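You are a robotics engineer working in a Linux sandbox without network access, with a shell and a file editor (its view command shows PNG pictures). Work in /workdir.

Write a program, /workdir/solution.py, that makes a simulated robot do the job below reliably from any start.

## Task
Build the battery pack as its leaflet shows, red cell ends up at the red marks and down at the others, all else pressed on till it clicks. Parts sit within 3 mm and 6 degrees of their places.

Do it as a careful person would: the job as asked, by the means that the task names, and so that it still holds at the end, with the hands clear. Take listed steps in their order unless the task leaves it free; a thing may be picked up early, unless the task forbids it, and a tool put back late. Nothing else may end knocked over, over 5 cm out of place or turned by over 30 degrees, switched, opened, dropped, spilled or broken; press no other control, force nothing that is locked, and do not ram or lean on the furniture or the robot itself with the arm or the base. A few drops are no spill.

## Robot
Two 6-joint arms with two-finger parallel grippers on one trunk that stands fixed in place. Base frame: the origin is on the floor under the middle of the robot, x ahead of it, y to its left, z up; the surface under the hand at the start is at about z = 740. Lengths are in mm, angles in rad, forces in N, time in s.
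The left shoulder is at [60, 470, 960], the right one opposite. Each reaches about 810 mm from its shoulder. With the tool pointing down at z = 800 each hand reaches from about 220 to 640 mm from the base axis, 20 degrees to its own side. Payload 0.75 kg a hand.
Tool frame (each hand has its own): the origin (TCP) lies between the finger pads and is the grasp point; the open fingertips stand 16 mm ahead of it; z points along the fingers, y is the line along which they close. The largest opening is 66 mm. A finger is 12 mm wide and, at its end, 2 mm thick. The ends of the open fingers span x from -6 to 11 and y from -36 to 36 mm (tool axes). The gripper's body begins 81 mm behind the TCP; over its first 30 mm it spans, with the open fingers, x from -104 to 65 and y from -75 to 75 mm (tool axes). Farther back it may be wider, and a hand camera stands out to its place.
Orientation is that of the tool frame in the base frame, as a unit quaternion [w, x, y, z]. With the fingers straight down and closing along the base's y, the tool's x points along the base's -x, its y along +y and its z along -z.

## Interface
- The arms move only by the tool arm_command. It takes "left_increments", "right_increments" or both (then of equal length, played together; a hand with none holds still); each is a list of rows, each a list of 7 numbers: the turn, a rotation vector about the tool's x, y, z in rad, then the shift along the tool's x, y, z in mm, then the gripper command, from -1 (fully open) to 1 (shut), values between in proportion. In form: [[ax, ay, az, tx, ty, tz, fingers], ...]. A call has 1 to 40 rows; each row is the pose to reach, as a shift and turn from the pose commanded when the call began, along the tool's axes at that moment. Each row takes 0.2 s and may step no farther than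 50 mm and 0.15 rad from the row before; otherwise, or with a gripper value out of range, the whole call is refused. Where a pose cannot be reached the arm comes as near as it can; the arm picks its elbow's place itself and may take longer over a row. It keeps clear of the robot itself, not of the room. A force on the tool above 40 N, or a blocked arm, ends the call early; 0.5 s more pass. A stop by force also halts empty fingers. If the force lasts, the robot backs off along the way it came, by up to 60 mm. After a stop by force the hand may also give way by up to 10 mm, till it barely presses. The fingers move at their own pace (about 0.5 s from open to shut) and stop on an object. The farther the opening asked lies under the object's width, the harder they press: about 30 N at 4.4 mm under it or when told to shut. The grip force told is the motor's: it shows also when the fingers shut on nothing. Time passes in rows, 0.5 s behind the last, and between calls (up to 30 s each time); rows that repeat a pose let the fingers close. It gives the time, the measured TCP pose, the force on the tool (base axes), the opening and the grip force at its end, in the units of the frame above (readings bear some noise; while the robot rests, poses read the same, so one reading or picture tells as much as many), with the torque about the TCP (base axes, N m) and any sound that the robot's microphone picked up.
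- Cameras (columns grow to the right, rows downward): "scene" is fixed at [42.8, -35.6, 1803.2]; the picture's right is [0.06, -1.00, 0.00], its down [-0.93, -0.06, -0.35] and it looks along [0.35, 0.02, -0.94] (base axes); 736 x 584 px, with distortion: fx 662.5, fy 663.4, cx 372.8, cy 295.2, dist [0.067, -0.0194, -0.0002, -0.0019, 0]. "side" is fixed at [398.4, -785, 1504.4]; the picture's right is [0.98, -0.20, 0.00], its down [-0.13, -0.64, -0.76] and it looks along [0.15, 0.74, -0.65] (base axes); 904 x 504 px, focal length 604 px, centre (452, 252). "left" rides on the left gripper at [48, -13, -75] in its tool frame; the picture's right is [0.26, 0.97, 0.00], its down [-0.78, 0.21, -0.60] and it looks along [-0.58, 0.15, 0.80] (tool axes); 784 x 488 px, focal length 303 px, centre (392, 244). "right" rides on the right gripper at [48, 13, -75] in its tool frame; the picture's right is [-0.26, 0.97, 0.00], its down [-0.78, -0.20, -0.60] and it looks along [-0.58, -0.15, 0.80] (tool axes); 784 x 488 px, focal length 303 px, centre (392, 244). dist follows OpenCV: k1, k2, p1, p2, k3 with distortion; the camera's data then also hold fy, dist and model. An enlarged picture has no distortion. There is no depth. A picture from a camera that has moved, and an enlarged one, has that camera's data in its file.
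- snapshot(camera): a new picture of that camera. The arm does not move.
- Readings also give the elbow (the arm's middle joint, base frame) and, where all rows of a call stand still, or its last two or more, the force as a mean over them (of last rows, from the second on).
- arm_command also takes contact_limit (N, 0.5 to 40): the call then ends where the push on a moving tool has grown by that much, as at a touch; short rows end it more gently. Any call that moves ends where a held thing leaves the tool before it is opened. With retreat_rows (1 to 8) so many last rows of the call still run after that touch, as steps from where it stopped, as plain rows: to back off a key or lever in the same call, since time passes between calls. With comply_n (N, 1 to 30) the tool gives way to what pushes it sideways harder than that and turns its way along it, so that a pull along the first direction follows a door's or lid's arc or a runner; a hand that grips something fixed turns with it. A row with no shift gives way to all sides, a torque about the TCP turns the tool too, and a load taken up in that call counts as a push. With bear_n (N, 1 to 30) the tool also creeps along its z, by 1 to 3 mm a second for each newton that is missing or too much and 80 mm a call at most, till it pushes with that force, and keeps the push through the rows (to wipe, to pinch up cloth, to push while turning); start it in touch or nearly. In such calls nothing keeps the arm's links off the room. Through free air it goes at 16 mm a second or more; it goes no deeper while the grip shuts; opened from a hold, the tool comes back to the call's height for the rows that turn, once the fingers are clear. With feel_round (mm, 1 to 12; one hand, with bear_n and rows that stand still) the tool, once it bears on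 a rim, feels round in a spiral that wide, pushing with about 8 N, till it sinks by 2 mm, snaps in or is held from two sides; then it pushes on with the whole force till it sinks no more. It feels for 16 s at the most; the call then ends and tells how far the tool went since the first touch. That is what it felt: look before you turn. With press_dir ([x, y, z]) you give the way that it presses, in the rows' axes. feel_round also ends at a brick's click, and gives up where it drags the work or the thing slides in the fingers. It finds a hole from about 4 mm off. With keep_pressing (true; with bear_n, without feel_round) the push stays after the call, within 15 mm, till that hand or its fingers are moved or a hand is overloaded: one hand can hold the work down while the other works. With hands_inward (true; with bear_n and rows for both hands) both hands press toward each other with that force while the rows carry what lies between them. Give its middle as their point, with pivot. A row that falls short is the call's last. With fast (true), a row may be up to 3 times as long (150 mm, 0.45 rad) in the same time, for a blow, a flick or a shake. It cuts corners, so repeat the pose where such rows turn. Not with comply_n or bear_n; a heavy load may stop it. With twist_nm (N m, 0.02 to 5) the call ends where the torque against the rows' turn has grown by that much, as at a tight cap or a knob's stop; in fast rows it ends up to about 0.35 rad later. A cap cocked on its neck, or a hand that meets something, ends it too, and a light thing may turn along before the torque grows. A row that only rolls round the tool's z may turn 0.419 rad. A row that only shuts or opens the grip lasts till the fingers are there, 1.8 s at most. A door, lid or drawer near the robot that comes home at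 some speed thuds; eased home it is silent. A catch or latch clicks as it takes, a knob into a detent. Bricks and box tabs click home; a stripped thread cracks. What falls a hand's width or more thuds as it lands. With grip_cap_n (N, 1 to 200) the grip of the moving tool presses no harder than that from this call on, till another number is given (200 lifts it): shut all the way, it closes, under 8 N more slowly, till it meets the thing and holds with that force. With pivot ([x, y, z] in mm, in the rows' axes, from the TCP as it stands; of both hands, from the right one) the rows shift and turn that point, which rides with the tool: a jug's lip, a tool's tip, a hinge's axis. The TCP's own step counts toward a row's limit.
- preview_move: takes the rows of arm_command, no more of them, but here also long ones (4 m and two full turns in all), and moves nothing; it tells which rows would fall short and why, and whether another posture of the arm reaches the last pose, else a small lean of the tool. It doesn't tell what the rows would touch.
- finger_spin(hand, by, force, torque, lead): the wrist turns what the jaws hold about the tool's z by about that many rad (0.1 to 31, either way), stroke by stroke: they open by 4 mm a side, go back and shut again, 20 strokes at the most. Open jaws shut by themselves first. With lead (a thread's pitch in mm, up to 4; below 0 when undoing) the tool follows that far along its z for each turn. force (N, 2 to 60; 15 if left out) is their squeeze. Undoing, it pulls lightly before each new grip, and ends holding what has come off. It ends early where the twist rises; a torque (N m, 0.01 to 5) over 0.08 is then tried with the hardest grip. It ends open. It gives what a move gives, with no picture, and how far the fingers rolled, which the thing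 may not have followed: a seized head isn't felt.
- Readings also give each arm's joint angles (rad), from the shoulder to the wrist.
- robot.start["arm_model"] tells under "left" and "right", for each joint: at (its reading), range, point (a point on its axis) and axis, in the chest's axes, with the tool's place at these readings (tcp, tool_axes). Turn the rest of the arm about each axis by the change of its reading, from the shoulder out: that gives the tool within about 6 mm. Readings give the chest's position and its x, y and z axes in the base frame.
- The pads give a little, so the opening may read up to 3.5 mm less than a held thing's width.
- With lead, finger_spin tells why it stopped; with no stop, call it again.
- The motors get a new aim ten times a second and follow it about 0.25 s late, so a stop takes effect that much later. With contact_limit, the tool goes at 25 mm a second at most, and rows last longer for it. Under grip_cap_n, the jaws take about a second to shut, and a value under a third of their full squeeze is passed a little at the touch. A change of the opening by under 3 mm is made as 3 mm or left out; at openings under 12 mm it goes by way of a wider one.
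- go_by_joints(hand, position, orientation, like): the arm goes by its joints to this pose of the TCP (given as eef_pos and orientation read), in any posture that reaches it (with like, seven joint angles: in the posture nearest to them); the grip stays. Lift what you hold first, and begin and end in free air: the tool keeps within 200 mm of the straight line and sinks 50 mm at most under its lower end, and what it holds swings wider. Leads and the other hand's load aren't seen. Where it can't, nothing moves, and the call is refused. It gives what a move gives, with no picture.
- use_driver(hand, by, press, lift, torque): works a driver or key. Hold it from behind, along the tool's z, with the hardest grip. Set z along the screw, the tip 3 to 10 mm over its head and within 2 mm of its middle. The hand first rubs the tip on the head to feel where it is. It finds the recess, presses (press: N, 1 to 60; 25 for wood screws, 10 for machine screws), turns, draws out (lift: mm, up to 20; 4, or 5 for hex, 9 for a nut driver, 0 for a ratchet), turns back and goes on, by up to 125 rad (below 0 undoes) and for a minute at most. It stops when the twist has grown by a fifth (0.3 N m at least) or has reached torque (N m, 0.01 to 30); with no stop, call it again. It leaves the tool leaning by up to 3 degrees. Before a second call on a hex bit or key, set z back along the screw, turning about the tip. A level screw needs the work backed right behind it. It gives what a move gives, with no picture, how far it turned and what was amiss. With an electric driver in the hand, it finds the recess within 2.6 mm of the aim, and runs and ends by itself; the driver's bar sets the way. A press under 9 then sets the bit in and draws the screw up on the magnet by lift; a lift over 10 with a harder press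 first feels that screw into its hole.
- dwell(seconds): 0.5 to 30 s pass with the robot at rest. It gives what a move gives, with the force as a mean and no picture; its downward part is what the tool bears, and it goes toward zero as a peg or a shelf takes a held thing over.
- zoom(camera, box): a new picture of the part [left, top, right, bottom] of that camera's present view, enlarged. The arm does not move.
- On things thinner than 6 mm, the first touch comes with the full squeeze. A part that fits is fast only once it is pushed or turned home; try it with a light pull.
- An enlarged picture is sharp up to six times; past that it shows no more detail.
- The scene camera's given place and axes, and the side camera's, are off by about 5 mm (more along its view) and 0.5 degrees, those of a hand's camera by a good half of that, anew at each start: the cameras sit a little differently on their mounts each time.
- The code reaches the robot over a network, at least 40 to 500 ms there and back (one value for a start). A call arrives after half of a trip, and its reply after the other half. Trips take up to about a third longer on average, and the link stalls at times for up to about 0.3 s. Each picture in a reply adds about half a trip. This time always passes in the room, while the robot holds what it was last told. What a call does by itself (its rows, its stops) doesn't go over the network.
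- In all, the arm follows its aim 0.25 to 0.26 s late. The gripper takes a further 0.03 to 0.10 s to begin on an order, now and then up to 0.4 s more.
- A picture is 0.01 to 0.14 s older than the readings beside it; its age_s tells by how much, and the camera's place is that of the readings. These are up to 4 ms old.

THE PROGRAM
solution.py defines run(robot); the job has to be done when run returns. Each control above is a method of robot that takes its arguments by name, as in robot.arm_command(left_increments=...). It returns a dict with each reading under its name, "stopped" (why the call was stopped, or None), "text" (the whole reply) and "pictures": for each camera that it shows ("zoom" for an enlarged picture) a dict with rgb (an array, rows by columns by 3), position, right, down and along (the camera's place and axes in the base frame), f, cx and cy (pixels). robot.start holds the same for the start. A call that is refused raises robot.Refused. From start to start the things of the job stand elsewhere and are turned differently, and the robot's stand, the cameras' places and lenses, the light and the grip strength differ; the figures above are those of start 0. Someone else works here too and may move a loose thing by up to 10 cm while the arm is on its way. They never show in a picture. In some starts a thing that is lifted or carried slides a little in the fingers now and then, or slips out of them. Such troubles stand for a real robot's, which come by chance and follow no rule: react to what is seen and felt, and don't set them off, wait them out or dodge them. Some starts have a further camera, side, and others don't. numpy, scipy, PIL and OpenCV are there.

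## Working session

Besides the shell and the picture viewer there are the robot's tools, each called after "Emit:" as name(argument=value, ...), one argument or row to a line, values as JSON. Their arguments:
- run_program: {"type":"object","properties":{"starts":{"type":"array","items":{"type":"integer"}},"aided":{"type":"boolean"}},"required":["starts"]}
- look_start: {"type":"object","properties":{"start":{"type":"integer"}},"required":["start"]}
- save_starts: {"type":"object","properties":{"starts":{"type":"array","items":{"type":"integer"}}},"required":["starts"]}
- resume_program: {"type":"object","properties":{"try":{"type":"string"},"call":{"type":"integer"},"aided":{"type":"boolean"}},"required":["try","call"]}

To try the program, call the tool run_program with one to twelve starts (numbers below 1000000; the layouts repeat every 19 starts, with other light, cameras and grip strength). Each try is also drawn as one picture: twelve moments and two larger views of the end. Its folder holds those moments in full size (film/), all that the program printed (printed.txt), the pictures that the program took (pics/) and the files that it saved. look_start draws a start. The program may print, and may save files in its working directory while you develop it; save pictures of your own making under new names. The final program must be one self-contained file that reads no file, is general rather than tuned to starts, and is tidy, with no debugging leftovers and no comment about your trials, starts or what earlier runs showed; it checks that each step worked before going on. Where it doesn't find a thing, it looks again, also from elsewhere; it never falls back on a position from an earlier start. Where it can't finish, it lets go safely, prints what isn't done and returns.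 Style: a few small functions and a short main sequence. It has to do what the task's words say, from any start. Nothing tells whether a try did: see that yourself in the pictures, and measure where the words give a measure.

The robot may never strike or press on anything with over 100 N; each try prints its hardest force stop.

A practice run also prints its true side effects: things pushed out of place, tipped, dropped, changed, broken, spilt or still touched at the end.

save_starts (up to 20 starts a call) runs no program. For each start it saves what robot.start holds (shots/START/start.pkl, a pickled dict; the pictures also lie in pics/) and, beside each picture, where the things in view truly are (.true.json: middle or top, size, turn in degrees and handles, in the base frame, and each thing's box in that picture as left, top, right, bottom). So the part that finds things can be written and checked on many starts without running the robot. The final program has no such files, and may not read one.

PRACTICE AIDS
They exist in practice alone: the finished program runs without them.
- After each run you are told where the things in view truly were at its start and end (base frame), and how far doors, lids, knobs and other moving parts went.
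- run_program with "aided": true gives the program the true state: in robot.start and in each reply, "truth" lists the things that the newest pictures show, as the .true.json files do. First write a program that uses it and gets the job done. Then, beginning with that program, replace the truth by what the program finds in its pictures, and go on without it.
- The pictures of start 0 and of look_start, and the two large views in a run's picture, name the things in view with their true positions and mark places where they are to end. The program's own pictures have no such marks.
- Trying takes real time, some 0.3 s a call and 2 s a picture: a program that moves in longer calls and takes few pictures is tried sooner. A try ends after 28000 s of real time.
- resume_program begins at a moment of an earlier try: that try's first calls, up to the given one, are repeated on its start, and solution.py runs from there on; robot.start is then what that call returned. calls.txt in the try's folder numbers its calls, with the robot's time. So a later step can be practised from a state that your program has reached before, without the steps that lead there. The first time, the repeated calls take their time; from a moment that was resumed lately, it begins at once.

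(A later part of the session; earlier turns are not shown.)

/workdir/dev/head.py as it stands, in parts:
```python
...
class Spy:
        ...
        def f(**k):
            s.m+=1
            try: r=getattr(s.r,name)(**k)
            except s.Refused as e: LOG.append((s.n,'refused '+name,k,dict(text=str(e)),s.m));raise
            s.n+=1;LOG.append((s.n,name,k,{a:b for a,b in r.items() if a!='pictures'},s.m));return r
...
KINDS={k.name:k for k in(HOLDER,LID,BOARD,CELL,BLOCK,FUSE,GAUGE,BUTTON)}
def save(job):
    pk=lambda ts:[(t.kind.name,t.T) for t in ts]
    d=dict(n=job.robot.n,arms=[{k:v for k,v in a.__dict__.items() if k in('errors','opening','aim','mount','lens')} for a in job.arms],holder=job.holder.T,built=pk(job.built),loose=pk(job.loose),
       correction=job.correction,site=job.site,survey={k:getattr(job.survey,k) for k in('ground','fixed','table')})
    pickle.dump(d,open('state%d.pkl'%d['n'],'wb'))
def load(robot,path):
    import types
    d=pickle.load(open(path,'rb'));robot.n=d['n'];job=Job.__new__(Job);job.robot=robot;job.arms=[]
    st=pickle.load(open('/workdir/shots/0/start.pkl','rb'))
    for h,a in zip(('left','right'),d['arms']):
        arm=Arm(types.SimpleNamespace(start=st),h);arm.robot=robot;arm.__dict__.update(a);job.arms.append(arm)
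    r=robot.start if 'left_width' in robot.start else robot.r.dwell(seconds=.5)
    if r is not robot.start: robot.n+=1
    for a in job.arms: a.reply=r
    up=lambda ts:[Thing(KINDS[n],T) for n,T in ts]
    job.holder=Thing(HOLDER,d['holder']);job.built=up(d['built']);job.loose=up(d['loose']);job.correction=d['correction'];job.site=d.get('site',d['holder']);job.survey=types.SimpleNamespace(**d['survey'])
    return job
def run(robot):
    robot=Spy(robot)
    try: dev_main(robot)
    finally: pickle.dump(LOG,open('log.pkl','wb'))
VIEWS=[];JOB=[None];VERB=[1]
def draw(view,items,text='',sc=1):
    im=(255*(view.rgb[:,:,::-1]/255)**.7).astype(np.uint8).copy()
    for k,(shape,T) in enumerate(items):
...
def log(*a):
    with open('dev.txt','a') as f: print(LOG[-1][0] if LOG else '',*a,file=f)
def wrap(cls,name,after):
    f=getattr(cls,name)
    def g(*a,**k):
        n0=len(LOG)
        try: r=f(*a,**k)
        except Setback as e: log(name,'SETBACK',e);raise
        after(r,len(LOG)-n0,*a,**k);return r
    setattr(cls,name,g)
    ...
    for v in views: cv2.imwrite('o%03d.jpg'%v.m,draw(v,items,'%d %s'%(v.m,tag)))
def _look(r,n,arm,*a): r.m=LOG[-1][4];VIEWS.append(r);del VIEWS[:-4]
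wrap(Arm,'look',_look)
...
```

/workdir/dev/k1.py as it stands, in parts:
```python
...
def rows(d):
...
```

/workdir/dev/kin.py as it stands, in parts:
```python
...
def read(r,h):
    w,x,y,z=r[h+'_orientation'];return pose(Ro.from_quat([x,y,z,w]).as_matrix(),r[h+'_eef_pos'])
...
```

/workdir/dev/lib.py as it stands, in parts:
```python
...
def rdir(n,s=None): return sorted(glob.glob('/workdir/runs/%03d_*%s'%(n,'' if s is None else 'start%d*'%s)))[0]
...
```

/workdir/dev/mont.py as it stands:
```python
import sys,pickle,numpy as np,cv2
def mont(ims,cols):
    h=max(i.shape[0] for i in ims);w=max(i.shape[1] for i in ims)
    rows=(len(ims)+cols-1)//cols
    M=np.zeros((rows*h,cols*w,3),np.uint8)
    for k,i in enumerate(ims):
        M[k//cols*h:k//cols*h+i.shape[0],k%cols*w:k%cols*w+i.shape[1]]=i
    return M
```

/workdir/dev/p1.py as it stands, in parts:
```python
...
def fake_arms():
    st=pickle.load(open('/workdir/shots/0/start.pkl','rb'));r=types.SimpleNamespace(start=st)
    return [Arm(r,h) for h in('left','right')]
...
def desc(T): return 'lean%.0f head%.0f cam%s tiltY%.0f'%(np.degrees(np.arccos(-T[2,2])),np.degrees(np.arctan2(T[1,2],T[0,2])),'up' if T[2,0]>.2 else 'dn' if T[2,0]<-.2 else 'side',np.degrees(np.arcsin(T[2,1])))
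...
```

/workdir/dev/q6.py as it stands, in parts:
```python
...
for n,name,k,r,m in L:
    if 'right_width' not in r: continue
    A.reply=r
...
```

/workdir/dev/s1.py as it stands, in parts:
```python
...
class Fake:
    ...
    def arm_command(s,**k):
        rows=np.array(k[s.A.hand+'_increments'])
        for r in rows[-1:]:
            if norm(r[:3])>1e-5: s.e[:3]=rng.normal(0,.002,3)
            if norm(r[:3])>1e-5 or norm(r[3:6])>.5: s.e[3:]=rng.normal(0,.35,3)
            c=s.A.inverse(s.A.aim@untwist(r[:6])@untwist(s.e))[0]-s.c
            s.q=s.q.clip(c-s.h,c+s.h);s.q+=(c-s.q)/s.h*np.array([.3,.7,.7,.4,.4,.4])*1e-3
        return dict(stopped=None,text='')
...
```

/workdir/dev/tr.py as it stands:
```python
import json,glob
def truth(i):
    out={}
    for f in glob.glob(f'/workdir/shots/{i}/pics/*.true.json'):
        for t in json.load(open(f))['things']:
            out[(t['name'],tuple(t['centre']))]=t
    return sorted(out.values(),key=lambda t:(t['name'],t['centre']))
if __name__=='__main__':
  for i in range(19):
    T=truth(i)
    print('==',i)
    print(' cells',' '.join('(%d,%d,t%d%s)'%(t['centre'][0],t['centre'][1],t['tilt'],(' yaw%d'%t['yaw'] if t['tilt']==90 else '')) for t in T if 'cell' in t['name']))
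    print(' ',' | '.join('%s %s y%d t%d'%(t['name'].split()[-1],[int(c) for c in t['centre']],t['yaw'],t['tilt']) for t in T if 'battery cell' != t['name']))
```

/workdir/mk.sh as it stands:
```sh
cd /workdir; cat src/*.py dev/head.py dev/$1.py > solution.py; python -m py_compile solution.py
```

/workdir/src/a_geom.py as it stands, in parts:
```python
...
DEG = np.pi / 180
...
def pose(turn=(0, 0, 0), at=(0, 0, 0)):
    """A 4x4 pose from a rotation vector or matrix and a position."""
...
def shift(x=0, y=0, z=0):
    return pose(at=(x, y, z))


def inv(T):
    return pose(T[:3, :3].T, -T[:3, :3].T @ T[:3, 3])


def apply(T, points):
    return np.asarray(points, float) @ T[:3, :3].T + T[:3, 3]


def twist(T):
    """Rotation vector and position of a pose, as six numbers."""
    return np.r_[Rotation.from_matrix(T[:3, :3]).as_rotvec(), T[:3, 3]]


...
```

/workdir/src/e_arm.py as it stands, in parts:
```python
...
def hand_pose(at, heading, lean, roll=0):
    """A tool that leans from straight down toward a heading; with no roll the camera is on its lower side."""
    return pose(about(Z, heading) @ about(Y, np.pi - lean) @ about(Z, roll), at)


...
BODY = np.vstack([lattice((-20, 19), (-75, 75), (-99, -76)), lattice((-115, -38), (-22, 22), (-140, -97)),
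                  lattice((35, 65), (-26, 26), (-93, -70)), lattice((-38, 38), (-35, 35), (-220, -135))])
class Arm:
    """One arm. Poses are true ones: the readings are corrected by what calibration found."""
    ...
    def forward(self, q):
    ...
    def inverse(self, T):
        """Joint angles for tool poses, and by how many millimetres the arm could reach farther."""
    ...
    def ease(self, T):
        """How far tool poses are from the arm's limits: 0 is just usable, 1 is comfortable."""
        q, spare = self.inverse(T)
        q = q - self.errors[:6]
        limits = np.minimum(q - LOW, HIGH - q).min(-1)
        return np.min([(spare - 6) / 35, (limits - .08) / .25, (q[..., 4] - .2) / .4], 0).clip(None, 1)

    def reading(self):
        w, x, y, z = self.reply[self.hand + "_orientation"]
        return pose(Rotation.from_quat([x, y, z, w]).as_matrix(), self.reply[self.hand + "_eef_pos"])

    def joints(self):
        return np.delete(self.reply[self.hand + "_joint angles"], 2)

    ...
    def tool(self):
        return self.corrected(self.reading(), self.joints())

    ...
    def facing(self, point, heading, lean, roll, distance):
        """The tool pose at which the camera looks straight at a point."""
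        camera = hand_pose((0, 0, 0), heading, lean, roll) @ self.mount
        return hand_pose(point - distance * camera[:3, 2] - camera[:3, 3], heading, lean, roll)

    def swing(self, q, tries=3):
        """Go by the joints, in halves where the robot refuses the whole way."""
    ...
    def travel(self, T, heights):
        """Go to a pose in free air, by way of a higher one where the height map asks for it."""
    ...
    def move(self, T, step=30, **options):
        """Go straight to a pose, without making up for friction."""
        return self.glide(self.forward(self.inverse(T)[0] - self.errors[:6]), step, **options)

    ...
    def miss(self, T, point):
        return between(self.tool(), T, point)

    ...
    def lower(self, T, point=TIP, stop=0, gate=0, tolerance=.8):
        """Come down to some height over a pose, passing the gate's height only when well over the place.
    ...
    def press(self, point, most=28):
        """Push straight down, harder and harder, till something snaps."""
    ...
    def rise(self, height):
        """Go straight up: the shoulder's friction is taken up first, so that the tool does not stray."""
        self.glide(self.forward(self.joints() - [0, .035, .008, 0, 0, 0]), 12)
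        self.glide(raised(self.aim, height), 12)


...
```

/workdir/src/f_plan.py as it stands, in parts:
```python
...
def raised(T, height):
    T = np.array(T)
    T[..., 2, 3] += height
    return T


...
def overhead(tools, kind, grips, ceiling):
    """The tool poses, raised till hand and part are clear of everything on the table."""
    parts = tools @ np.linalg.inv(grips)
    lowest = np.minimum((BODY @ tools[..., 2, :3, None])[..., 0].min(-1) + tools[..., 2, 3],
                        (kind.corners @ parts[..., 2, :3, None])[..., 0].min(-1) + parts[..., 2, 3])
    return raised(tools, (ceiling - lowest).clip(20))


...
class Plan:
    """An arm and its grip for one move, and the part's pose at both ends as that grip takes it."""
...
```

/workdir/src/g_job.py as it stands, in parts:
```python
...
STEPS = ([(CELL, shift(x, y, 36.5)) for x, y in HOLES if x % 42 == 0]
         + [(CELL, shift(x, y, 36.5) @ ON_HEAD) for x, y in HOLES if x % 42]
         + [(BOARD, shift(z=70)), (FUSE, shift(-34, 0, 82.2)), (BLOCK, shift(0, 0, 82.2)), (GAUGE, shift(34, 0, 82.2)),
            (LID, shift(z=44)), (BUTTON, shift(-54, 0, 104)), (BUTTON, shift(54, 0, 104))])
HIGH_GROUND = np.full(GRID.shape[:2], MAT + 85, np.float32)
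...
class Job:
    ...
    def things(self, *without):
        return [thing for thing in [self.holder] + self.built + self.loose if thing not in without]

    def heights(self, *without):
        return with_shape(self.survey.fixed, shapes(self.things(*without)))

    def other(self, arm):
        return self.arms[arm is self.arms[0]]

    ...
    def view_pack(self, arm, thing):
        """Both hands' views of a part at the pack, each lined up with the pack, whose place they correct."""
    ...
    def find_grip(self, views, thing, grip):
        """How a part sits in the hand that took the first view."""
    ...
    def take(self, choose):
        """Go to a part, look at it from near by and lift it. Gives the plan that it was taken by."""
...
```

```bash
cd /workdir; cat > dev/x16.py <<'E'
def dev_main(robot):
    job=load(robot,'/workdir/runs/010_start1/state73.pkl');h=job.heights();H=job.holder.T;A=job.arms[1]
    T=hand_pose(apply(H,(0,0,130)),50*DEG,38*DEG,0);A.travel(raised(T,40),h);A.move(T)
    def send(rows):
        A.reply=robot.arm_command(right_increments=[[*twist(inv(A.aim)@R).tolist(),-1] for R in rows]);A.aim=rows[-1]
    def probe(name,f,n=10):
        out=[];q=A.joints()
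        for k in range(n):
            f();d=(A.joints()-q)*1000;q=A.joints();out.append(d)
        log(name);[log('   j%d'%i,np.round(np.array(out)[:,i]).astype(int)) for i in range(6)]
    nxt=lambda d:A.forward(A.inverse(A.aim)[0]+np.array(d)*1e-3)
    probe('plain j3 +4',lambda:send([nxt([0,0,0,4,0,0])]))
    probe('hold j3 +4',lambda:send([nxt([0,0,0,4,0,0])]*4))
    def dither():
        R=nxt([0,0,0,4,0,0]);send([R@pose(Z*.03),R])
    probe('dither j3 +4',dither)
    def by_joints(): A.swing(A.inverse(A.aim)[0]+np.array([0,0,0,4,0,0])*1e-3)
    probe('by joints j3 +4',by_joints)
    probe('plain j4 +4',lambda:send([nxt([0,0,0,0,4,0])]))
    probe('plain j5 +4',lambda:send([nxt([0,0,0,0,0,4])]))
    probe('plain j0 +1',lambda:send([nxt([1,0,0,0,0,0])]),14)
    probe('plain j3 +4 j5 -3',lambda:send([nxt([0,0,0,4,0,-3])]))
E
bash mk.sh x16
```

```text
(no output)
```

Emit:
resume_program(
  try="010_start1",
  call=73,
)

```text
start 1: the program ran to its end; ended at 158 s after 86 calls; force stops 0; side effects: none; picture: runs/023_start1/film.png
truly, at the start (base frame, mm): battery cell middle [556.0, 234.0, 783.0], turned -90.0 degrees; battery cell middle [556.0, 90.0, 783.0], turned -90.0 degrees; battery cell middle [469.0, 125.0, 783.0], turned -57.0 degrees; battery cell middle [496.0, 282.0, 783.0], turned -90.0 degrees; battery cell middle [587.0, 132.0, 783.0], turned -63.0 degrees; battery cell middle [452.0, 174.0, 783.0], turned 129.0 degrees; battery cell middle [556.0, 186.0, 783.0], turned -90.0 degrees; battery cell middle [459.0, 17.0, 783.0], turned 123.0 degrees; battery cell middle [556.0, 282.0, 783.0], turned -90.0 degrees; battery cell middle [433.0, 239.0, 783.0], turned -55.0 degrees; protection board middle [466.0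, -220.0, 767.0], turned -90.0 degrees; blade fuse middle [280.0, 21.0, 745.0], turned 42.0 degrees; terminal block middle [381.0, -144.0, 765.0], turned 108.0 degrees; charge gauge middle [391.0, -2.0, 759.0], turned 105.0 degrees; battery lid middle [561.0, -220.0, 781.0], turned -90.0 degrees; release button middle [572.0, 31.0, 758.0], turned 132.0 degrees
truly, at the end (base frame, mm): battery cell middle [556.0, 234.0, 783.0], turned -90.0 degrees; battery cell middle [556.0, 90.0, 783.0], turned -90.0 degrees; battery cell middle [469.0, 125.0, 783.0], turned -57.0 degrees; battery cell middle [496.0, 282.0, 783.0], turned -90.0 degrees; battery cell middle [587.0, 132.0, 783.0], turned -63.0 degrees; battery cell middle [452.0, 174.0, 783.0], turned 129.0 degrees; battery cell middle [556.0, 186.0, 783.0], turned -90.0 degrees; battery cell middle [459.0, 17.0, 783.0], turned 123.0 degrees; battery cell middle [556.0, 282.0, 783.0], turned -90.0 degrees; battery cell middle [433.0, 239.0, 783.0], turned -55.0 degrees; protection board middle [466.0, -220.0, 767.0], turned -90.0 degrees; blade fuse middle [280.0, 21.0, 745.0], turned 42.0 degrees; terminal block middle [381.0, -144.0, 765.0], turned 108.0 degrees; charge gauge middle [391.0, -2.0, 759.0], turned 105.0 degrees; battery lid middle [561.0, -220.0, 781.0], turned -90.0 degrees; release button middle [572.0, 31.0, 758.0], turned 132.0 degrees
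```

```bash
cd /workdir; cat runs/023*/dev.txt
```

```text
85 plain j3 +4
85    j0 [0 0 0 0 0 0 0 0 0 0]
85    j1 [4 0 0 2 0 0 1 0 0 0]
85    j2 [0 0 4 0 0 0 0 0 0 0]
85    j3 [ 2  3  0 12  2  0 -2 12 -1  0]
85    j4 [-1 -2 -2 -2  0  0  2 -2  0  0]
85    j5 [  0   0   5 -11   2   7   3  -6  12   0]
95 hold j3 +4
95    j0 [0 0 0 0 0 0 0 0 0 0]
95    j1 [0 0 0 0 2 0 0 0 0 0]
95    j2 [ 0  0  0  0  0 -2  0  0  0  0]
95    j3 [10  0 11  0 -2  9  0  8 -1  7]
95    j4 [ 2  0  0  0  0  2  0 -2  0  4]
95    j5 [-7  0 -5  8  4 -4  0  0  5 -3]
105 dither j3 +4
105    j0 [0 0 0 0 0 0 0 0 0 0]
105    j1 [2 0 0 0 0 0 0 0 0 0]
105    j2 [0 0 2 0 0 0 0 0 0 0]
105    j3 [12 -5 15 -1  8 11 -4  0  7 -8]
105    j4 [-6  0  4 -2  0  2  0 -2  0  0]
105    j5 [ -2   9 -17   5  -2  -9  11   0   5   7]
115 by joints j3 +4
115    j0 [0 0 0 0 0 0 0 0 0 0]
115    j1 [0 0 0 0 0 2 0 0 0 0]
115    j2 [0 0 0 0 0 0 0 0 0 0]
115    j3 [10 14  0  0 12  2 -2  0  0 16]
115    j4 [ 0  0  0  2  2  0  0  0  0 -2]
115    j5 [ -7 -14   0  10 -10   2   3   7   0  -2]
125 plain j4 +4
125    j0 [0 0 0 0 0 0 0 0 0 0]
125    j1 [0 0 0 0 0 0 0 0 0 0]
125    j2 [-2  2  0 -2  2  0  1  0  0  0]
125    j3 [-4  9 -3  0 -4  4  0 -7  5  2]
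125    j4 [ 0  3  6  0  0 14 -4  5  4  2]
125    j5 [ 0 -5  0  0  4 -2  0  5 -3  0]
135 plain j5 +4
135    j0 [0 0 0 0 0 0 0 0 0 0]
135    j1 [0 0 0 0 0 0 0 0 0 0]
135    j2 [ 0  0  0  0  0  0 -1  0  0  0]
135    j3 [ 0  0  0 -2  0 -2  0  0  0  0]
135    j4 [1 0 2 0 2 3 0 0 0 0]
135    j5 [ 0  0 10  0  0 11  7  0  5  0]
149 plain j0 +1
149    j0 [0 0 0 0 2 0 2 2 0 0 0 0 3 0]
149    j1 [1 0 0 0 0 0 0 0 0 0 0 0 0 0]
149    j2 [0 0 0 0 1 0 0 0 0 0 0 0 0 0]
149    j3 [ 0  0  0  0  0  0 -5 -2 16  2  0  0  0  0]
149    j4 [-1  0  0  0 -4  0  0  0  0  0  0  0  0  0]
149    j5 [  2   0   0   3   2   0   7   2 -18  -2   0   0   4   0]
159 plain j3 +4 j5 -3
159    j0 [0 0 2 0 0 0 0 0 0 0]
159    j1 [0 0 0 0 0 0 0 0 0 0]
159    j2 [0 0 0 0 0 0 0 0 0 0]
159    j3 [ 0 -4  0 18  0  0  0  5  7  0]
159    j4 [0 0 0 0 0 0 0 0 0 0]
159    j5 [  0   5   0 -23   0   4   0  -4  -1   0]
```

```bash
cd /workdir; ls runs/022_start45/*.pkl; sed -i 's/82\.2/81.6/g' src/g_job.py; python - <<'E'
s=open('dev/head.py').read()
s=s.replace("def save(job):","def save(job,plan=None):")
s=s.replace("    pickle.dump(d,open('state%d.pkl'%d['n'],'wb'))","    if plan: d['plan']=dict(plan.__dict__,arm=job.arms.index(plan.arm),thing=job.things().index(plan.thing))\n    pickle.dump(d,open('state%d.pkl'%d['n'],'wb'))")
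s=s.replace("""job.survey=types.SimpleNamespace(**d['survey'])
""","""job.survey=types.SimpleNamespace(**d['survey'])
    if 'plan' in d:
        p=job.saved=Plan.__new__(Plan);p.__dict__.update(d['plan']);p.arm=job.arms[p.arm];p.thing=job.things()[p.thing]
""")
s=s.replace("    try: dev_main(robot)\n","    try: dev_main(robot)\n    except Exception:\n        import traceback;t=traceback.format_exc();log(t);print(t.strip().split('\\n')[-1][:150])\n")
s=s.replace("def _look(","wrap(Job,'take',lambda r,n,job,*a:save(job,r))\ndef _look(")
open('dev/head.py','w').write(s)
E
cat > dev/x17.py <<'E'
def dev_main(robot):
    job=load(robot,'/workdir/runs/022_start45/state239.pkl');kind,seat=STEPS[12]
    plan=job.take(lambda:job.plan([t for t in job.loose if t.kind is kind],job.holder.T@seat))
    arm,thing,grip=plan.arm,plan.thing,plan.grip
    seat, watcher, room = inv(job.holder.T) @ plan.end, job.other(arm), job.room(thing)
    arm.travel(overhead(plan.end @ grip, kind, grip, room.ceiling), room.heights)
    spot = plan.end[:3, 3]
    watcher.travel(watcher.facing(spot, np.arctan2(*(spot - watcher.shoulder)[1::-1]), 25 * DEG, 0, 320), room.heights)
    save(job,plan)
    for off in (2.0,-1.5,1.1,-.8,.5,0,0):
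        arm.heard=''
        for height in (kind.lead+7,0):
            thing.T = arm.tool() @ inv(grip)
            grip = job.find_grip(job.view_pack(arm, thing), thing, grip)
            goal = job.holder.T @ seat
            nose = apply(inv(grip) @ inv(goal), [*goal[:2, 3], apply(goal, kind.corners)[:, 2].min()])
            left = arm.lower(shift(y=off)@goal @ grip, nose, height, kind.lead)
        log('OFF',off,'read',-arm.miss(goal@grip,nose)[3:])
        thing.T = arm.tool() @ inv(grip)
        grip = job.find_grip(job.view_pack(arm, thing), thing, grip);goal = job.holder.T @ seat
        log('OFF seen',-arm.miss(goal@grip,nose)[:3]/DEG,-arm.miss(goal@grip,nose)[3:])
        if arm.press(nose): log('OFF in',-arm.miss(goal@grip,nose)[3:]);break
        log('OFF after',-arm.miss(goal@grip,nose)[3:])
        arm.rise(25)
E
bash mk.sh x17
```

```text
runs/022_start45/log.pkl
runs/022_start45/state111.pkl
runs/022_start45/state155.pkl
runs/022_start45/state191.pkl
runs/022_start45/state239.pkl
runs/022_start45/state294.pkl
runs/022_start45/state329.pkl
runs/022_start45/state387.pkl
runs/022_start45/state64.pkl
```

Emit:
resume_program(
  try="022_start45",
  call=239,
)

```text
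start 45: the program ran to its end; ended at 313 s after 24 calls; force stops 0; side effects: pack terminal is still touched; picture: runs/024_start45/film.png
truly, at the start (base frame, mm): battery cell middle [609.0, 176.0, 783.0], turned -105.0 degrees; battery cell middle [556.0, 40.0, 783.0], turned -90.0 degrees; battery cell middle [449.0, 67.0, 783.0], turned -149.0 degrees; battery cell middle [496.0, 232.0, 783.0], turned -90.0 degrees; battery cell middle [580.0, 74.0, 783.0], turned 168.0 degrees; battery cell middle [521.0, 154.0, 783.0], turned -95.0 degrees; battery cell middle [556.0, 136.0, 783.0], turned -90.0 degrees; battery cell middle [486.0, 17.0, 783.0], turned -57.0 degrees; battery cell middle [556.0, 232.0, 783.0], turned -90.0 degrees; battery cell middle [453.0, 169.0, 783.0], turned 176.0 degrees; protection board middle [466.0, -270.0, 767.0], turned -90.0 degrees; blade fuse middle [600.0, 230.0, 756.0], turned 52.0 degrees; terminal block middle [398.0, -35.0, 765.0], turned -95.0 degrees; charge gauge middle [454.0, 104.0, 759.0], turned -72.0 degrees; battery lid middle [573.0, -273.0, 781.0], turned -74.0 degrees; release button middle [367.0, -83.0, 758.0], turned -138.0 degrees
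truly, at the end (base frame, mm): battery cell middle [609.0, 176.0, 783.0], turned -105.0 degrees; battery cell middle [556.0, 40.0, 783.0], turned -90.0 degrees; battery cell middle [449.0, 67.0, 783.0], turned -149.0 degrees; battery cell middle [496.0, 232.0, 783.0], turned -90.0 degrees; battery cell middle [580.0, 74.0, 783.0], turned 168.0 degrees; battery cell middle [521.0, 154.0, 783.0], turned -95.0 degrees; battery cell middle [556.0, 136.0, 783.0], turned -90.0 degrees; battery cell middle [461.0, -35.0, 787.0], turned -68.0 degrees; battery cell middle [556.0, 232.0, 783.0], turned -90.0 degrees; battery cell middle [453.0, 169.0, 783.0], turned 176.0 degrees; protection board middle [539.0, -81.0, 762.0], turned -85.0 degrees; blade fuse middle [548.0, -46.0, 756.0], turned 94.0 degrees; terminal block middle [515.0, -81.0, 874.0], turned -91.0 degrees; charge gauge middle [454.0, 104.0, 759.0], turned -74.0 degrees; battery lid middle [557.0, -339.0, 781.0], turned -75.0 degrees; release button middle [367.0, -83.0, 758.0], turned -138.0 degrees
<run_path>.Setback: the holder is not where it was
```

```bash
cd /workdir; ls runs | tail -2; cut -c1-260 runs/024*/dev.txt; ls runs/024*/*.pkl
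```

```text
023_start1
024_start45
243 locate terminal block q0.96 [400.5 -31.9 766. ]
247  lower 3 [-0.4  0.2 -0.5] [  1.5  -1.5 -29.7] [0.5, 1.3, 3.5]
255  lower 7 [-0.4  0.1  0.4] [ 0.  -0.3 -0.5] [-2.4, -2.5, 3.4]
256  fingers 0 29.0
263 Traceback (most recent call last):
  File "solution.py", line 1260, in run
    try: dev_main(robot)
         ~~~~~~~~^^^^^^^
  File "solution.py", line 1311, in dev_main
    grip = job.find_grip(job.view_pack(arm, thing), thing, grip)
                         ~~~~~~~~~~~~~^^^^^^^^^^^^
  File "solution.py", line 1125, in view_pack
    raise Setback("the holder is not where it was")
<run_path>.Setback: the holder is not where it was

runs/024_start45/log.pkl
runs/024_start45/state258.pkl
runs/024_start45/state261.pkl
```

View /workdir/runs/024_start45/film.png

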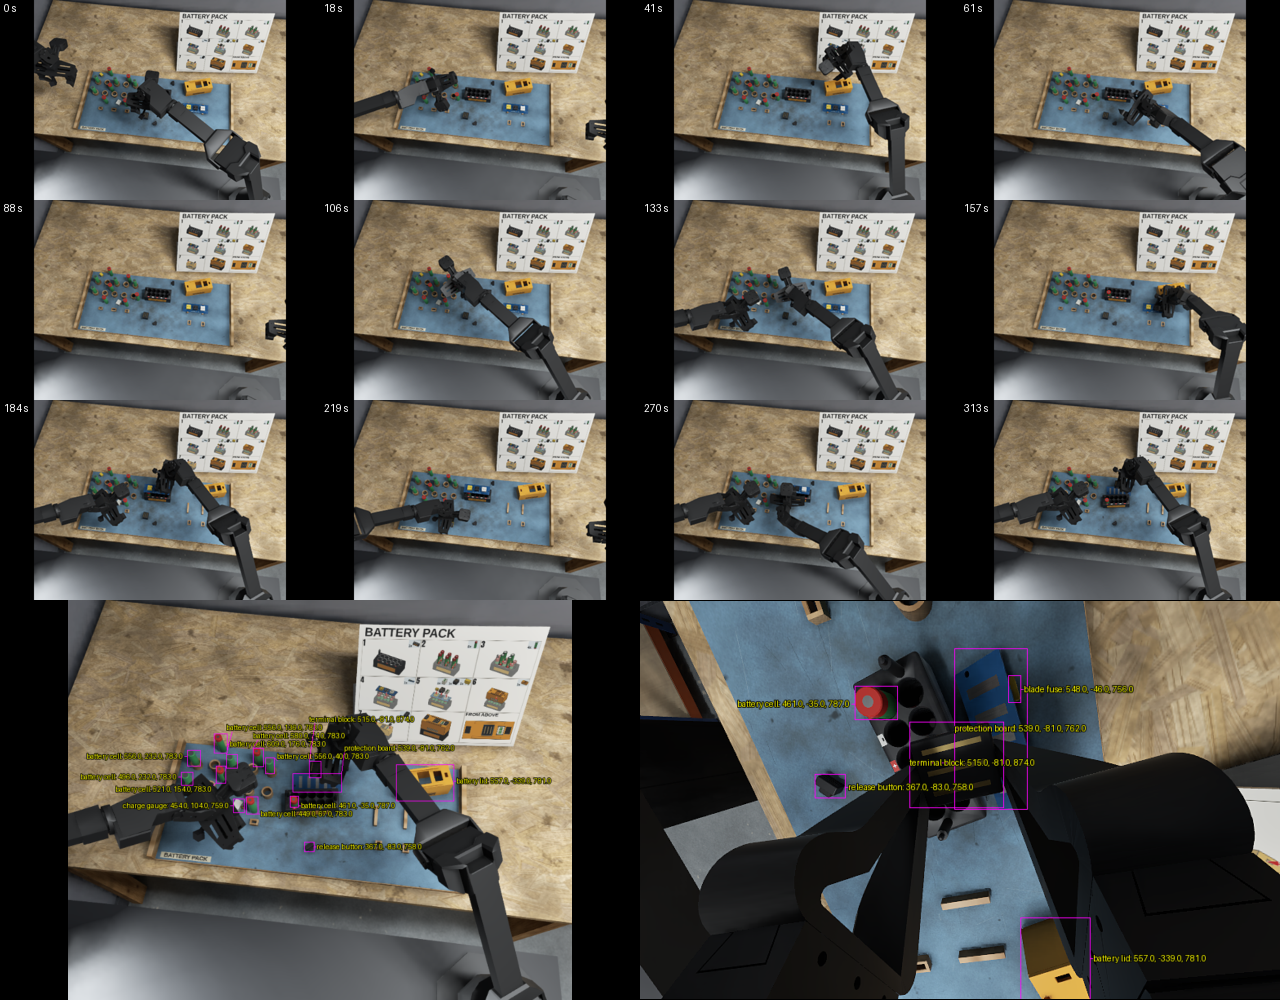

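```bash
cd /workdir; sed -n '100,150p' runs/022_start45/calls.txt | cut -c1-110 | awk 'NR%5==0'; echo; sed -n '100,150p' runs/024_start45/calls.txt | cut -c1-110| awk 'NR%5==0'; grep -n -i "stop" runs/024_start45/calls.txt | head
```

```text
104 129.8 s arm_command
109 135.8 s arm_command
114 142.1 s go_by_joints
119 146.4 s zoom
124 151.2 s arm_command
129 156.6 s arm_command
134 163.5 s zoom
139 169.4 s arm_command
144 174.1 s arm_command
149 178.8 s arm_command

104 130.0 s arm_command
109 136.0 s arm_command
114 142.3 s go_by_joints
119 146.7 s zoom
124 151.4 s arm_command
129 156.8 s arm_command
134 163.7 s zoom
139 169.6 s arm_command
144 174.1 s arm_command
149 178.7 s arm_command
```

```bash
cd /workdir; cd dev; python - <<'E'
from lib import *
from p1 import desc,fake_arms
for s,ns in ((46,(173,174,175)),(50,(166,167,169,176,177,179))):
  L=pickle.load(open(rdir(22,s)+'/log.pkl','rb'));A=fake_arms()[1]
  for l in L:
    if l[0] in ns and 'right_width' in l[3]:
        A.reply=l[3];T=A.reading();t=l[3]['text'];print(s,l[0],l[1],T[:3,3],desc(T),'wrist',T[:3,3]-200*T[:3,2],A.joints(),l[3]['right_elbow'],'|',t[t.index('chest axes'):].split('\n',1)[-1][:330].replace('\n',' '))
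import collections
c=collections.Counter()
for s in (45,46,50,56):
  for l in pickle.load(open(rdir(22,s)+'/log.pkl','rb')):
    t=l[3]['text']
    if 'chest axes' in t:
        import re
        for x in t[t.index('chest axes'):].split('\n')[1:]: c[re.sub(r'[-\d.]+','#',x)[:200]]+=1
for k,v in c.most_common(): print(v,k)
print(set(k for l in L for k in l[3]))
E
```

```text
46 173 arm_command [273.4 -97.7 833.8] lean38 head-5 camup tiltY2 wrist [149.31 -87.67 990.33] [ 1.34  0.45  1.92 -0.91  0.9  -1.13] [101.9, -292.1, 1205.1] | chest axes: [[1.0, 0.0, 0.0], [0.0, 1.0, 0.0], [0.0, 0.0, 1.0]]
46 174 arm_command [274.5 -91.7 824.3] lean39 head-2 camup tiltY0 wrist [149.57 -87.07 980.42] [ 1.34  0.47  1.92 -0.95  0.86 -1.09] [103.0, -285.2, 1199.9] | chest axes: [[1.0, 0.0, 0.0], [0.0, 1.0, 0.0], [0.0, 0.0, 1.0]]
46 175 arm_command [274.5 -91.6 824.2] lean39 head-2 camup tiltY0 wrist [149.58 -86.72 980.31] [ 1.34  0.47  1.92 -0.95  0.86 -1.09] [103.0, -285.2, 1199.9] | chest axes: [[1.0, 0.0, 0.0], [0.0, 1.0, 0.0], [0.0, 0.0, 1.0]]
50 166 arm_command [305.3 -65.  825.1] lean39 head1 camup tiltY-2 wrist [179.68 -67.1  980.71] [ 1.28  0.53  1.8  -0.95  0.83 -1.14] [118.1, -275.1, 1188.0] | chest axes: [[1.0, 0.0, 0.0], [0.0, 1.0, 0.0], [0.0, 0.0, 1.0]]
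50 167 arm_command [305.3 -64.9 825. ] lean39 head1 camup tiltY-2 wrist [179.68 -67.   980.61] [ 1.28  0.53  1.8  -0.95  0.83 -1.14] [117.9, -274.0, 1188.1] | chest axes: [[1.0, 0.0, 0.0], [0.0, 1.0, 0.0], [0.0, 0.0, 1.0]]
50 169 arm_command [305.4 -64.8 825. ] lean39 head1 camup tiltY-2 wrist [179.78 -66.9  980.61] [ 1.28  0.53  1.8  -0.95  0.83 -1.14] [117.9, -274.0, 1188.1] | chest axes: [[1.0, 0.0, 0.0], [0.0, 1.0, 0.0], [0.0, 0.0, 1.0]]
50 179 arm_command [444.2  -0.6 873.5] lean50 head-2 camdn tiltY1 wrist [ 290.12    5.64 1000.86] [ 1.12  0.8   1.21 -1.    0.99  1.7 ] [172.0, -240.1, 1127.0] | chest axes: [[1.0, 0.0, 0.0], [0.0, 1.0, 0.0], [0.0, 0.0, 1.0]]
88 stops so far: #, the hardest at # N
3 heard: snap
1 stopped in row # (right hand): the force on the tool passed its limit at # N (the readings are from after the stop); the commanded pose is now the measured one
{'chest position', '1.11 times; it has an f, cx and cy of its own', 'stopped', 'left_joint angles', 't', "right joints allow a turn about the tool's z of", '4.02 times; it has an f, cx and cy of its own', '1.18 times; it has an f, cx and cy of its own', '3.61 times; it has an f, cx and cy of its own', '4.03 times; it has an f, cx and cy of its own', 'right_eef_pos', '2.92 times; it has an f, cx and cy of its own', 'right_width', '4.04 times; it has an f, cx and cy of its own', '2.73 times; it has an f, cx and cy of its own', '3.97 times; it has an f, cx and cy of its own', 'right_elbow', 'right_gripper_force', 'chest axes', 'right hand out of reach, approached as far as the arm can', 'left_elbow', 'left_width', 'right_orientation', 'left_gripper_force', '2.37 times; it has an f, cx and cy of its own', '1.95 times; it has an f, cx and cy of its own', '2.40 times; it has an f, cx and cy of its own', '2.11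 times; it has an f, cx and cy of its own', '1.81 times; it has an f, cx and cy of its own', '2.39 times; it has an f, cx and cy of its own', 'text', 'right_ft_force', '2.42 times; it has an f, cx and cy of its own', '2.54 times; it has an f, cx and cy of its own', '2.15 times; it has an f, cx and cy of its own', '2.44 times; it has an f, cx and cy of its own', '4.01 times; it has an f, cx and cy of its own', '2.38 times; it has an f, cx and cy of its own', '2.30 times; it has an f, cx and cy of its own', '1.10 times; it has an f, cx and cy of its own', 'taken', 'right_mean force', '4.00 times; it has an f, cx and cy of its own', '2.35 times; it has an f, cx and cy of its own', '2.04 times; it has an f, cx and cy of its own', '1.89 times; it has an f, cx and cy of its own', '1.00 times; it has an f, cx and cy of its own', '1.74 times; it has an f, cx and cy of its own', '3.94 times; it has an f, cx and cy of its own', 'left_ft_force', 'left_eef_pos', 'right_joint angles', '4.10 times; it has an f, cx and cy of its own', 'right_moment', '2.06 times; it has an f, cx and cy of its own', '2.36 times; it has an f, cx and cy of its own', "left joints allow a turn about the tool's z of", 'left_moment', 'left_orientation', 'left_mean force', '2.74 times; it has an f, cx and cy of its own', '4.05 times; it has an f, cx and cy of its own', '2.03 times; it has an f, cx and cy of its own'}
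```

```bash
cd /workdir/dev; python - <<'E'
from lib import *
from p1 import desc,fake_arms
for s in (45,46,50,56):
  L=pickle.load(open(rdir(22,s)+'/log.pkl','rb'))
  for l in L:
    t=l[3]['text']
    if l[1]=='arm_command' and not t.startswith('t:') or 'out of reach' in t: print(s,l[0],t[:t.index('t: ')][:250],[x[:300] for x in t.split('\n') if 'reach' in x])
    if l[1].startswith('refused'): print(s,l[0],t[:150],np.round(l[2]['position']),np.round(l[2]['like'],2))
E
```

```text
45 313 it found no way there; nothing moved [391. -10. 893.] [ 1.01  0.85  0.    0.8  -0.13  1.4  -2.08]
46 174  ["right hand out of reach, approached as far as the arm can: row 3 (row 3: the arm would meet the robot's body; short by 9.0 mm and 0.0 rad)"]
46 175  ["right hand out of reach, approached as far as the arm can: row 1 (row 1: the arm would meet the robot's body; short by 7.0 mm and 0.0 rad)"]
46 177  ["right hand out of reach, approached as far as the arm can: row 1 (row 1: the arm would meet the robot's body; short by 7.0 mm and 0.017 rad)"]
50 166  ["right hand out of reach, approached as far as the arm can: row 2 (row 2: the arm would meet the robot's body; short by 4.0 mm and 0.0 rad)"]
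50 167  ["right hand out of reach, approached as far as the arm can: row 1 (row 1: the arm would meet the robot's body; short by 9.0 mm and 0.0 rad)"]
50 169  ["right hand out of reach, approached as far as the arm can: row 1 (row 1: the arm would meet the robot's body; short by 10.0 mm and 0.017 rad)"]
```

View /workdir/runs/022_start46/film.png

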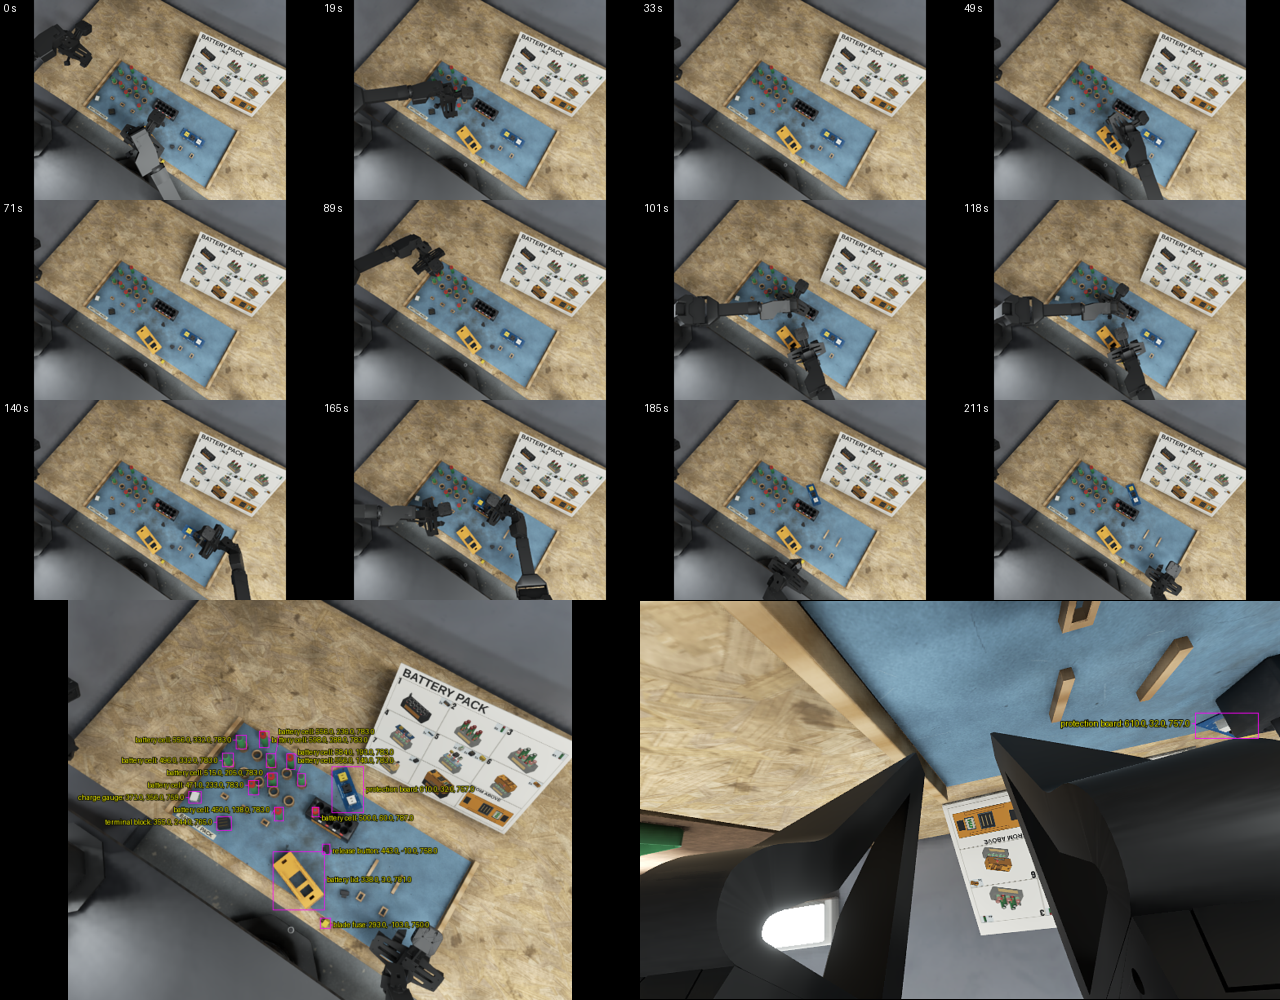

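```bash
cd /workdir; cat > dev/x18.py <<'E'
def dev_main(robot):
    arms=[Arm(robot,'left'),Arm(robot,'right')]
    for a in arms: a.travel(a.home,HIGH_GROUND)
    rng=np.random.default_rng(0);out=[]
    for A in arms:
      A.travel(hand_pose((380,100*A.side,900),0,0),HIGH_GROUND);n=0
      while n<110:
        T=hand_pose((400,rng.uniform(-150,420)*A.side,rng.uniform(760,900)),rng.uniform(-80,60)*DEG*A.side,rng.uniform(10,70)*DEG,rng.choice([0,90,-90,170,-170,170,-170])*DEG)
        P=np.array([shift(-5*k)@T for k in range(39)])
        e=A.ease(P)
        if e[0]<0 or e[:25].min()<-.2: continue
        P=P[:np.argmax(np.r_[e<-.2,True])];n+=1
        r=robot.preview_move(**{A.hand+'_increments':[[*twist(inv(A.aim)@U).tolist(),-1] for U in P]})
        out.append((A.hand,P,r['text']))
      A.travel(A.home,HIGH_GROUND)
    pickle.dump(out,open('body.pkl','wb'))
E
bash mk.sh x18
```

```text
(no output)
```

Emit:
run_program(
  starts=[46],
)

```text
start 46: the program ran to its end; ended at 36 s after 226 calls; force stops 0; side effects: none; picture: runs/025_start46/film.png
truly, at the start (base frame, mm): battery cell middle [598.0, 288.0, 783.0], turned 139.0 degrees; battery cell middle [556.0, 140.0, 783.0], turned -90.0 degrees; battery cell middle [515.0, 205.0, 783.0], turned 106.0 degrees; battery cell middle [496.0, 332.0, 783.0], turned -90.0 degrees; battery cell middle [584.0, 193.0, 783.0], turned 167.0 degrees; battery cell middle [471.0, 233.0, 783.0], turned 24.0 degrees; battery cell middle [556.0, 236.0, 783.0], turned -90.0 degrees; battery cell middle [450.0, 138.0, 783.0], turned -6.0 degrees; battery cell middle [556.0, 332.0, 783.0], turned -90.0 degrees; battery cell middle [496.0, 284.0, 783.0], turned -90.0 degrees; protection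 board middle [466.0, -170.0, 767.0], turned -90.0 degrees; blade fuse middle [293.0, -103.0, 750.0], turned -5.0 degrees; terminal block middle [355.0, 244.0, 765.0], turned 42.0 degrees; charge gauge middle [372.0, 356.0, 759.0], turned 88.0 degrees; battery lid middle [338.0, 3.0, 781.0], turned -108.0 degrees; release button middle [443.0, -10.0, 758.0], turned 134.0 degrees
truly, at the end (base frame, mm): battery cell middle [598.0, 288.0, 783.0], turned 139.0 degrees; battery cell middle [556.0, 140.0, 783.0], turned -90.0 degrees; battery cell middle [515.0, 205.0, 783.0], turned 106.0 degrees; battery cell middle [496.0, 332.0, 783.0], turned -90.0 degrees; battery cell middle [584.0, 193.0, 783.0], turned 167.0 degrees; battery cell middle [471.0, 233.0, 783.0], turned 24.0 degrees; battery cell middle [556.0, 236.0, 783.0], turned -90.0 degrees; battery cell middle [450.0, 138.0, 783.0], turned -6.0 degrees; battery cell middle [556.0, 332.0, 783.0], turned -90.0 degrees; battery cell middle [496.0, 284.0, 783.0], turned -90.0 degrees; protection board middle [466.0, -170.0, 767.0], turned -90.0 degrees; blade fuse middle [293.0, -103.0, 750.0], turned -5.0 degrees; terminal block middle [355.0, 244.0, 765.0], turned 42.0 degrees; charge gauge middle [372.0, 356.0, 759.0], turned 88.0 degrees; battery lid middle [338.0, 3.0, 781.0], turned -108.0 degrees; release button middle [443.0, -10.0, 758.0], turned 134.0 degrees
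```

```bash
cd /workdir; python - <<'E'
import pickle,glob
o=pickle.load(open(glob.glob('runs/025*/body.pkl')[0],'rb'))
for x in o[:7]: print(x[2][:420].replace('\n',' | '),'\n')
E
```

```text
left hand would fall short: row 38, 39 (row 38: the arm would meet the robot's body; short by 7.0 mm and 0.0 rad; no clear posture reaches the last pose from here; it does with the tool turned by [-0.07, 0.244, -0.052] rad about the base axes) 

left hand would fall short: row 32, 33, 34, 35, 36, 37, 38, 39 (row 32: the arm would meet the robot's body; short by 7.0 mm and 0.0 rad; no clear posture reaches the last pose from here; it does with the tool turned by [0.314, 0.227, 0.349] rad about the base axes) 

left hand would fall short: row 34, 35, 36, 37, 38, 39 (row 34: the arm would meet the robot's body; short by 7.0 mm and 0.0 rad; no clear posture reaches the last pose from here; it does with the tool turned by [-0.14, 0.227, -0.454] rad about the base axes) 

left hand would fall short: row 27, 28, 29, 30, 31, 32, 33, 34, 35, 36, 37, 38, 39 (row 27: the arm would meet the robot's body; short by 7.0 mm and 0.0 rad; no clear posture reaches the last pose from here) 

left hand would fall short: row 36, 37, 38, 39 (row 36: the arm would meet the robot's body; short by 8.0 mm and 0.0 rad; no clear posture reaches the last pose from here) 

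left hand would fall short: row 1, 2, 3, 4, 5, 6, 7, 8, 9, 10, 11, 12, 13, 14, 15, 16, 17, 18, 19, 20, 21, 22, 23, 24, 25, 26, 27, 28, 29, 30, 31, 32, 33, 34, 35, 36, 37, 38, 39 (row 1: joint 4 at its end (1 is at the shoulder); short by 20.0 mm and 0.419 rad; no clear posture reaches the last pose from here; it does with the tool turned by [0.262, 0.454, 0.087] rad about the base axes) 

left hand would fall short: row 17, 18, 19, 20, 21, 22, 23, 24, 25, 26, 27, 28, 29, 30, 31, 32, 33, 34, 35, 36, 37, 38, 39 (row 17: the arm would meet the robot's body; short by 8.0 mm and 0.0 rad; no clear posture reaches the last pose from here) 
```

```bash
cd /workdir/dev; cat > b1.py <<'E'
from lib import *
from p1 import desc,fake_arms
import re
o=pickle.load(open(glob.glob('../runs/025*/body.pkl')[0],'rb'));hit=[];free=[]
for h,P,t in o:
    m=re.search(r"\(row (\d+): ([^;]*)",t)
    if not m: free+=list(P[::3]);continue
    k=int(m[1])-1
    if 'body' in m[2] and k>0: hit.append(P[k]);free+=list(P[:k][::-3])
    elif k>0: free+=list(P[:k:3])
hit=np.array(hit);free=np.array(free)
if __name__=='__main__':
  print(len(hit),len(free))
  for T in sorted(hit,key=lambda T:T[2,0])[::3]:
    p=apply(T,BODY);p=p[np.argsort(p[:,0])];low=p[p[:,2]<850]
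    print(T[:3,3].round(),desc(T),'minx',p[0].round(),'lowmin',low[0].round() if len(low) else '')
E
python b1.py
```

```text
107 1586
[ 255. -140.  841.] lean69 head-53 camdn tiltY0 minx [ 96.  14. 886.] lowmin [168. -67. 815.]
[280.   4. 803.] lean58 head1 camdn tiltY0 minx [ 73.  33. 888.] lowmin [145.  35. 843.]
[ 215. -202.  843.] lean46 head65 camdn tiltY0 minx [ 106. -354.  970.] lowmin [ 151. -277.  846.]
[235. 101. 823.] lean42 head39 camdn tiltY0 minx [ 78.  18. 962.] lowmin [133.  52. 849.]
[ 245. -391.  804.] lean27 head-26 camdn tiltY0 minx [ 109. -363.  982.] lowmin [ 148. -372.  847.]
[ 260. -172.  777.] lean20 head-10 camdn tiltY0 minx [ 143. -187.  970.] lowmin [ 164. -181.  842.]
[ 330. -134.  806.] lean68 head31 camside tiltY-68 minx [ 125. -214.  858.] lowmin [ 152. -198.  845.]
[290. 136. 852.] lean64 head22 camside tiltY-64 minx [ 79.  90. 918.] lowmin [170. 108. 829.]
[250. 211. 830.] lean50 head-57 camside tiltY-50 minx [114. 352. 943.] lowmin [167. 305. 835.]
[245. 150. 848.] lean48 head38 camside tiltY-48 minx [ 75.  66. 971.] lowmin [148. 100. 844.]
[260. 222. 795.] lean36 head51 camside tiltY36 minx [130. 123. 951.] lowmin [166. 209. 845.]
[245. 134. 834.] lean35 head30 camside tiltY35 minx [ 92.  89. 995.] lowmin 
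[ 265. -333.  760.] lean30 head-45 camside tiltY-30 minx [ 138. -261.  933.] lowmin [ 170. -266.  808.]
[260. 221. 797.] lean26 head41 camside tiltY26 minx [138. 166. 979.] lowmin [167. 166. 842.]
[235. 267. 834.] lean23 head-15 camside tiltY23 minx [ 110.  261. 1022.] lowmin 
[215.  30. 848.] lean21 head10 camside tiltY21 minx [  98.   47. 1040.] lowmin 
[215. 213. 798.] lean11 head-74 camside tiltY11 minx [ 91. 228. 931.] lowmin 
[245. 299. 794.] lean14 head43 camup tiltY2 minx [136. 200. 902.] lowmin 
[210. 300. 845.] lean17 head-53 camup tiltY-3 minx [117. 421. 944.] lowmin 
[235. 181. 802.] lean22 head14 camup tiltY4 minx [ 78. 143. 888.] lowmin [ 94. 147. 848.]
[ 220. -386.  837.] lean30 head-49 camup tiltY5 minx [  80. -289.  903.] lowmin 
[320. -42. 808.] lean37 head-35 camup tiltY6 minx [156.  24. 853.] lowmin [163.  19. 842.]
[245. 370. 845.] lean43 head22 camup tiltY7 minx [ 67. 328. 977.] lowmin [ 95. 311. 848.]
[320. 378. 818.] lean47 head-26 camup tiltY-7 minx [137. 436. 938.] lowmin [155. 457. 829.]
[ 335. -166.  814.] lean51 head-26 camup tiltY8 minx [ 145. -120.  927.] lowmin [ 157. -127.  816.]
[ 335. -282.  835.] lean53 head-14 camup tiltY8 minx [ 137. -274.  944.] lowmin [ 153. -279.  833.]
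[230. 255. 890.] lean54 head-64 camup tiltY8 minx [107. 413. 995.] lowmin 
[335.  95. 779.] lean55 head13 camup tiltY-8 minx [133.  90. 880.] lowmin [153.  96. 770.]
[ 290. -314.  773.] lean56 head-48 camup tiltY-8 minx [ 130. -179.  858.] lowmin [ 139. -190.  848.]
[290. 414. 786.] lean58 head55 camup tiltY8 minx [146. 258. 865.] lowmin [163. 282. 847.]
[ 330. -148.  864.] lean59 head6 camup tiltY-9 minx [ 122. -127.  950.] lowmin [ 150. -124.  842.]
[330. 116. 875.] lean60 head15 camup tiltY-9 minx [120. 101. 957.] lowmin [149. 110. 850.]
[ 280. -288.  771.] lean61 head65 camup tiltY-9 minx [ 155. -459.  849.] lowmin [ 155. -459.  849.]
[ 315. -177.  868.] lean62 head-39 camup tiltY9 minx [128. -76. 945.] lowmin [153. -98. 838.]
[330. 234. 840.] lean64 head8 camup tiltY9 minx [112. 231. 898.] lowmin [154. 211. 797.]
[340. 222. 798.] lean67 head18 camup tiltY9 minx [123. 179. 846.] lowmin [123. 179. 846.]
```

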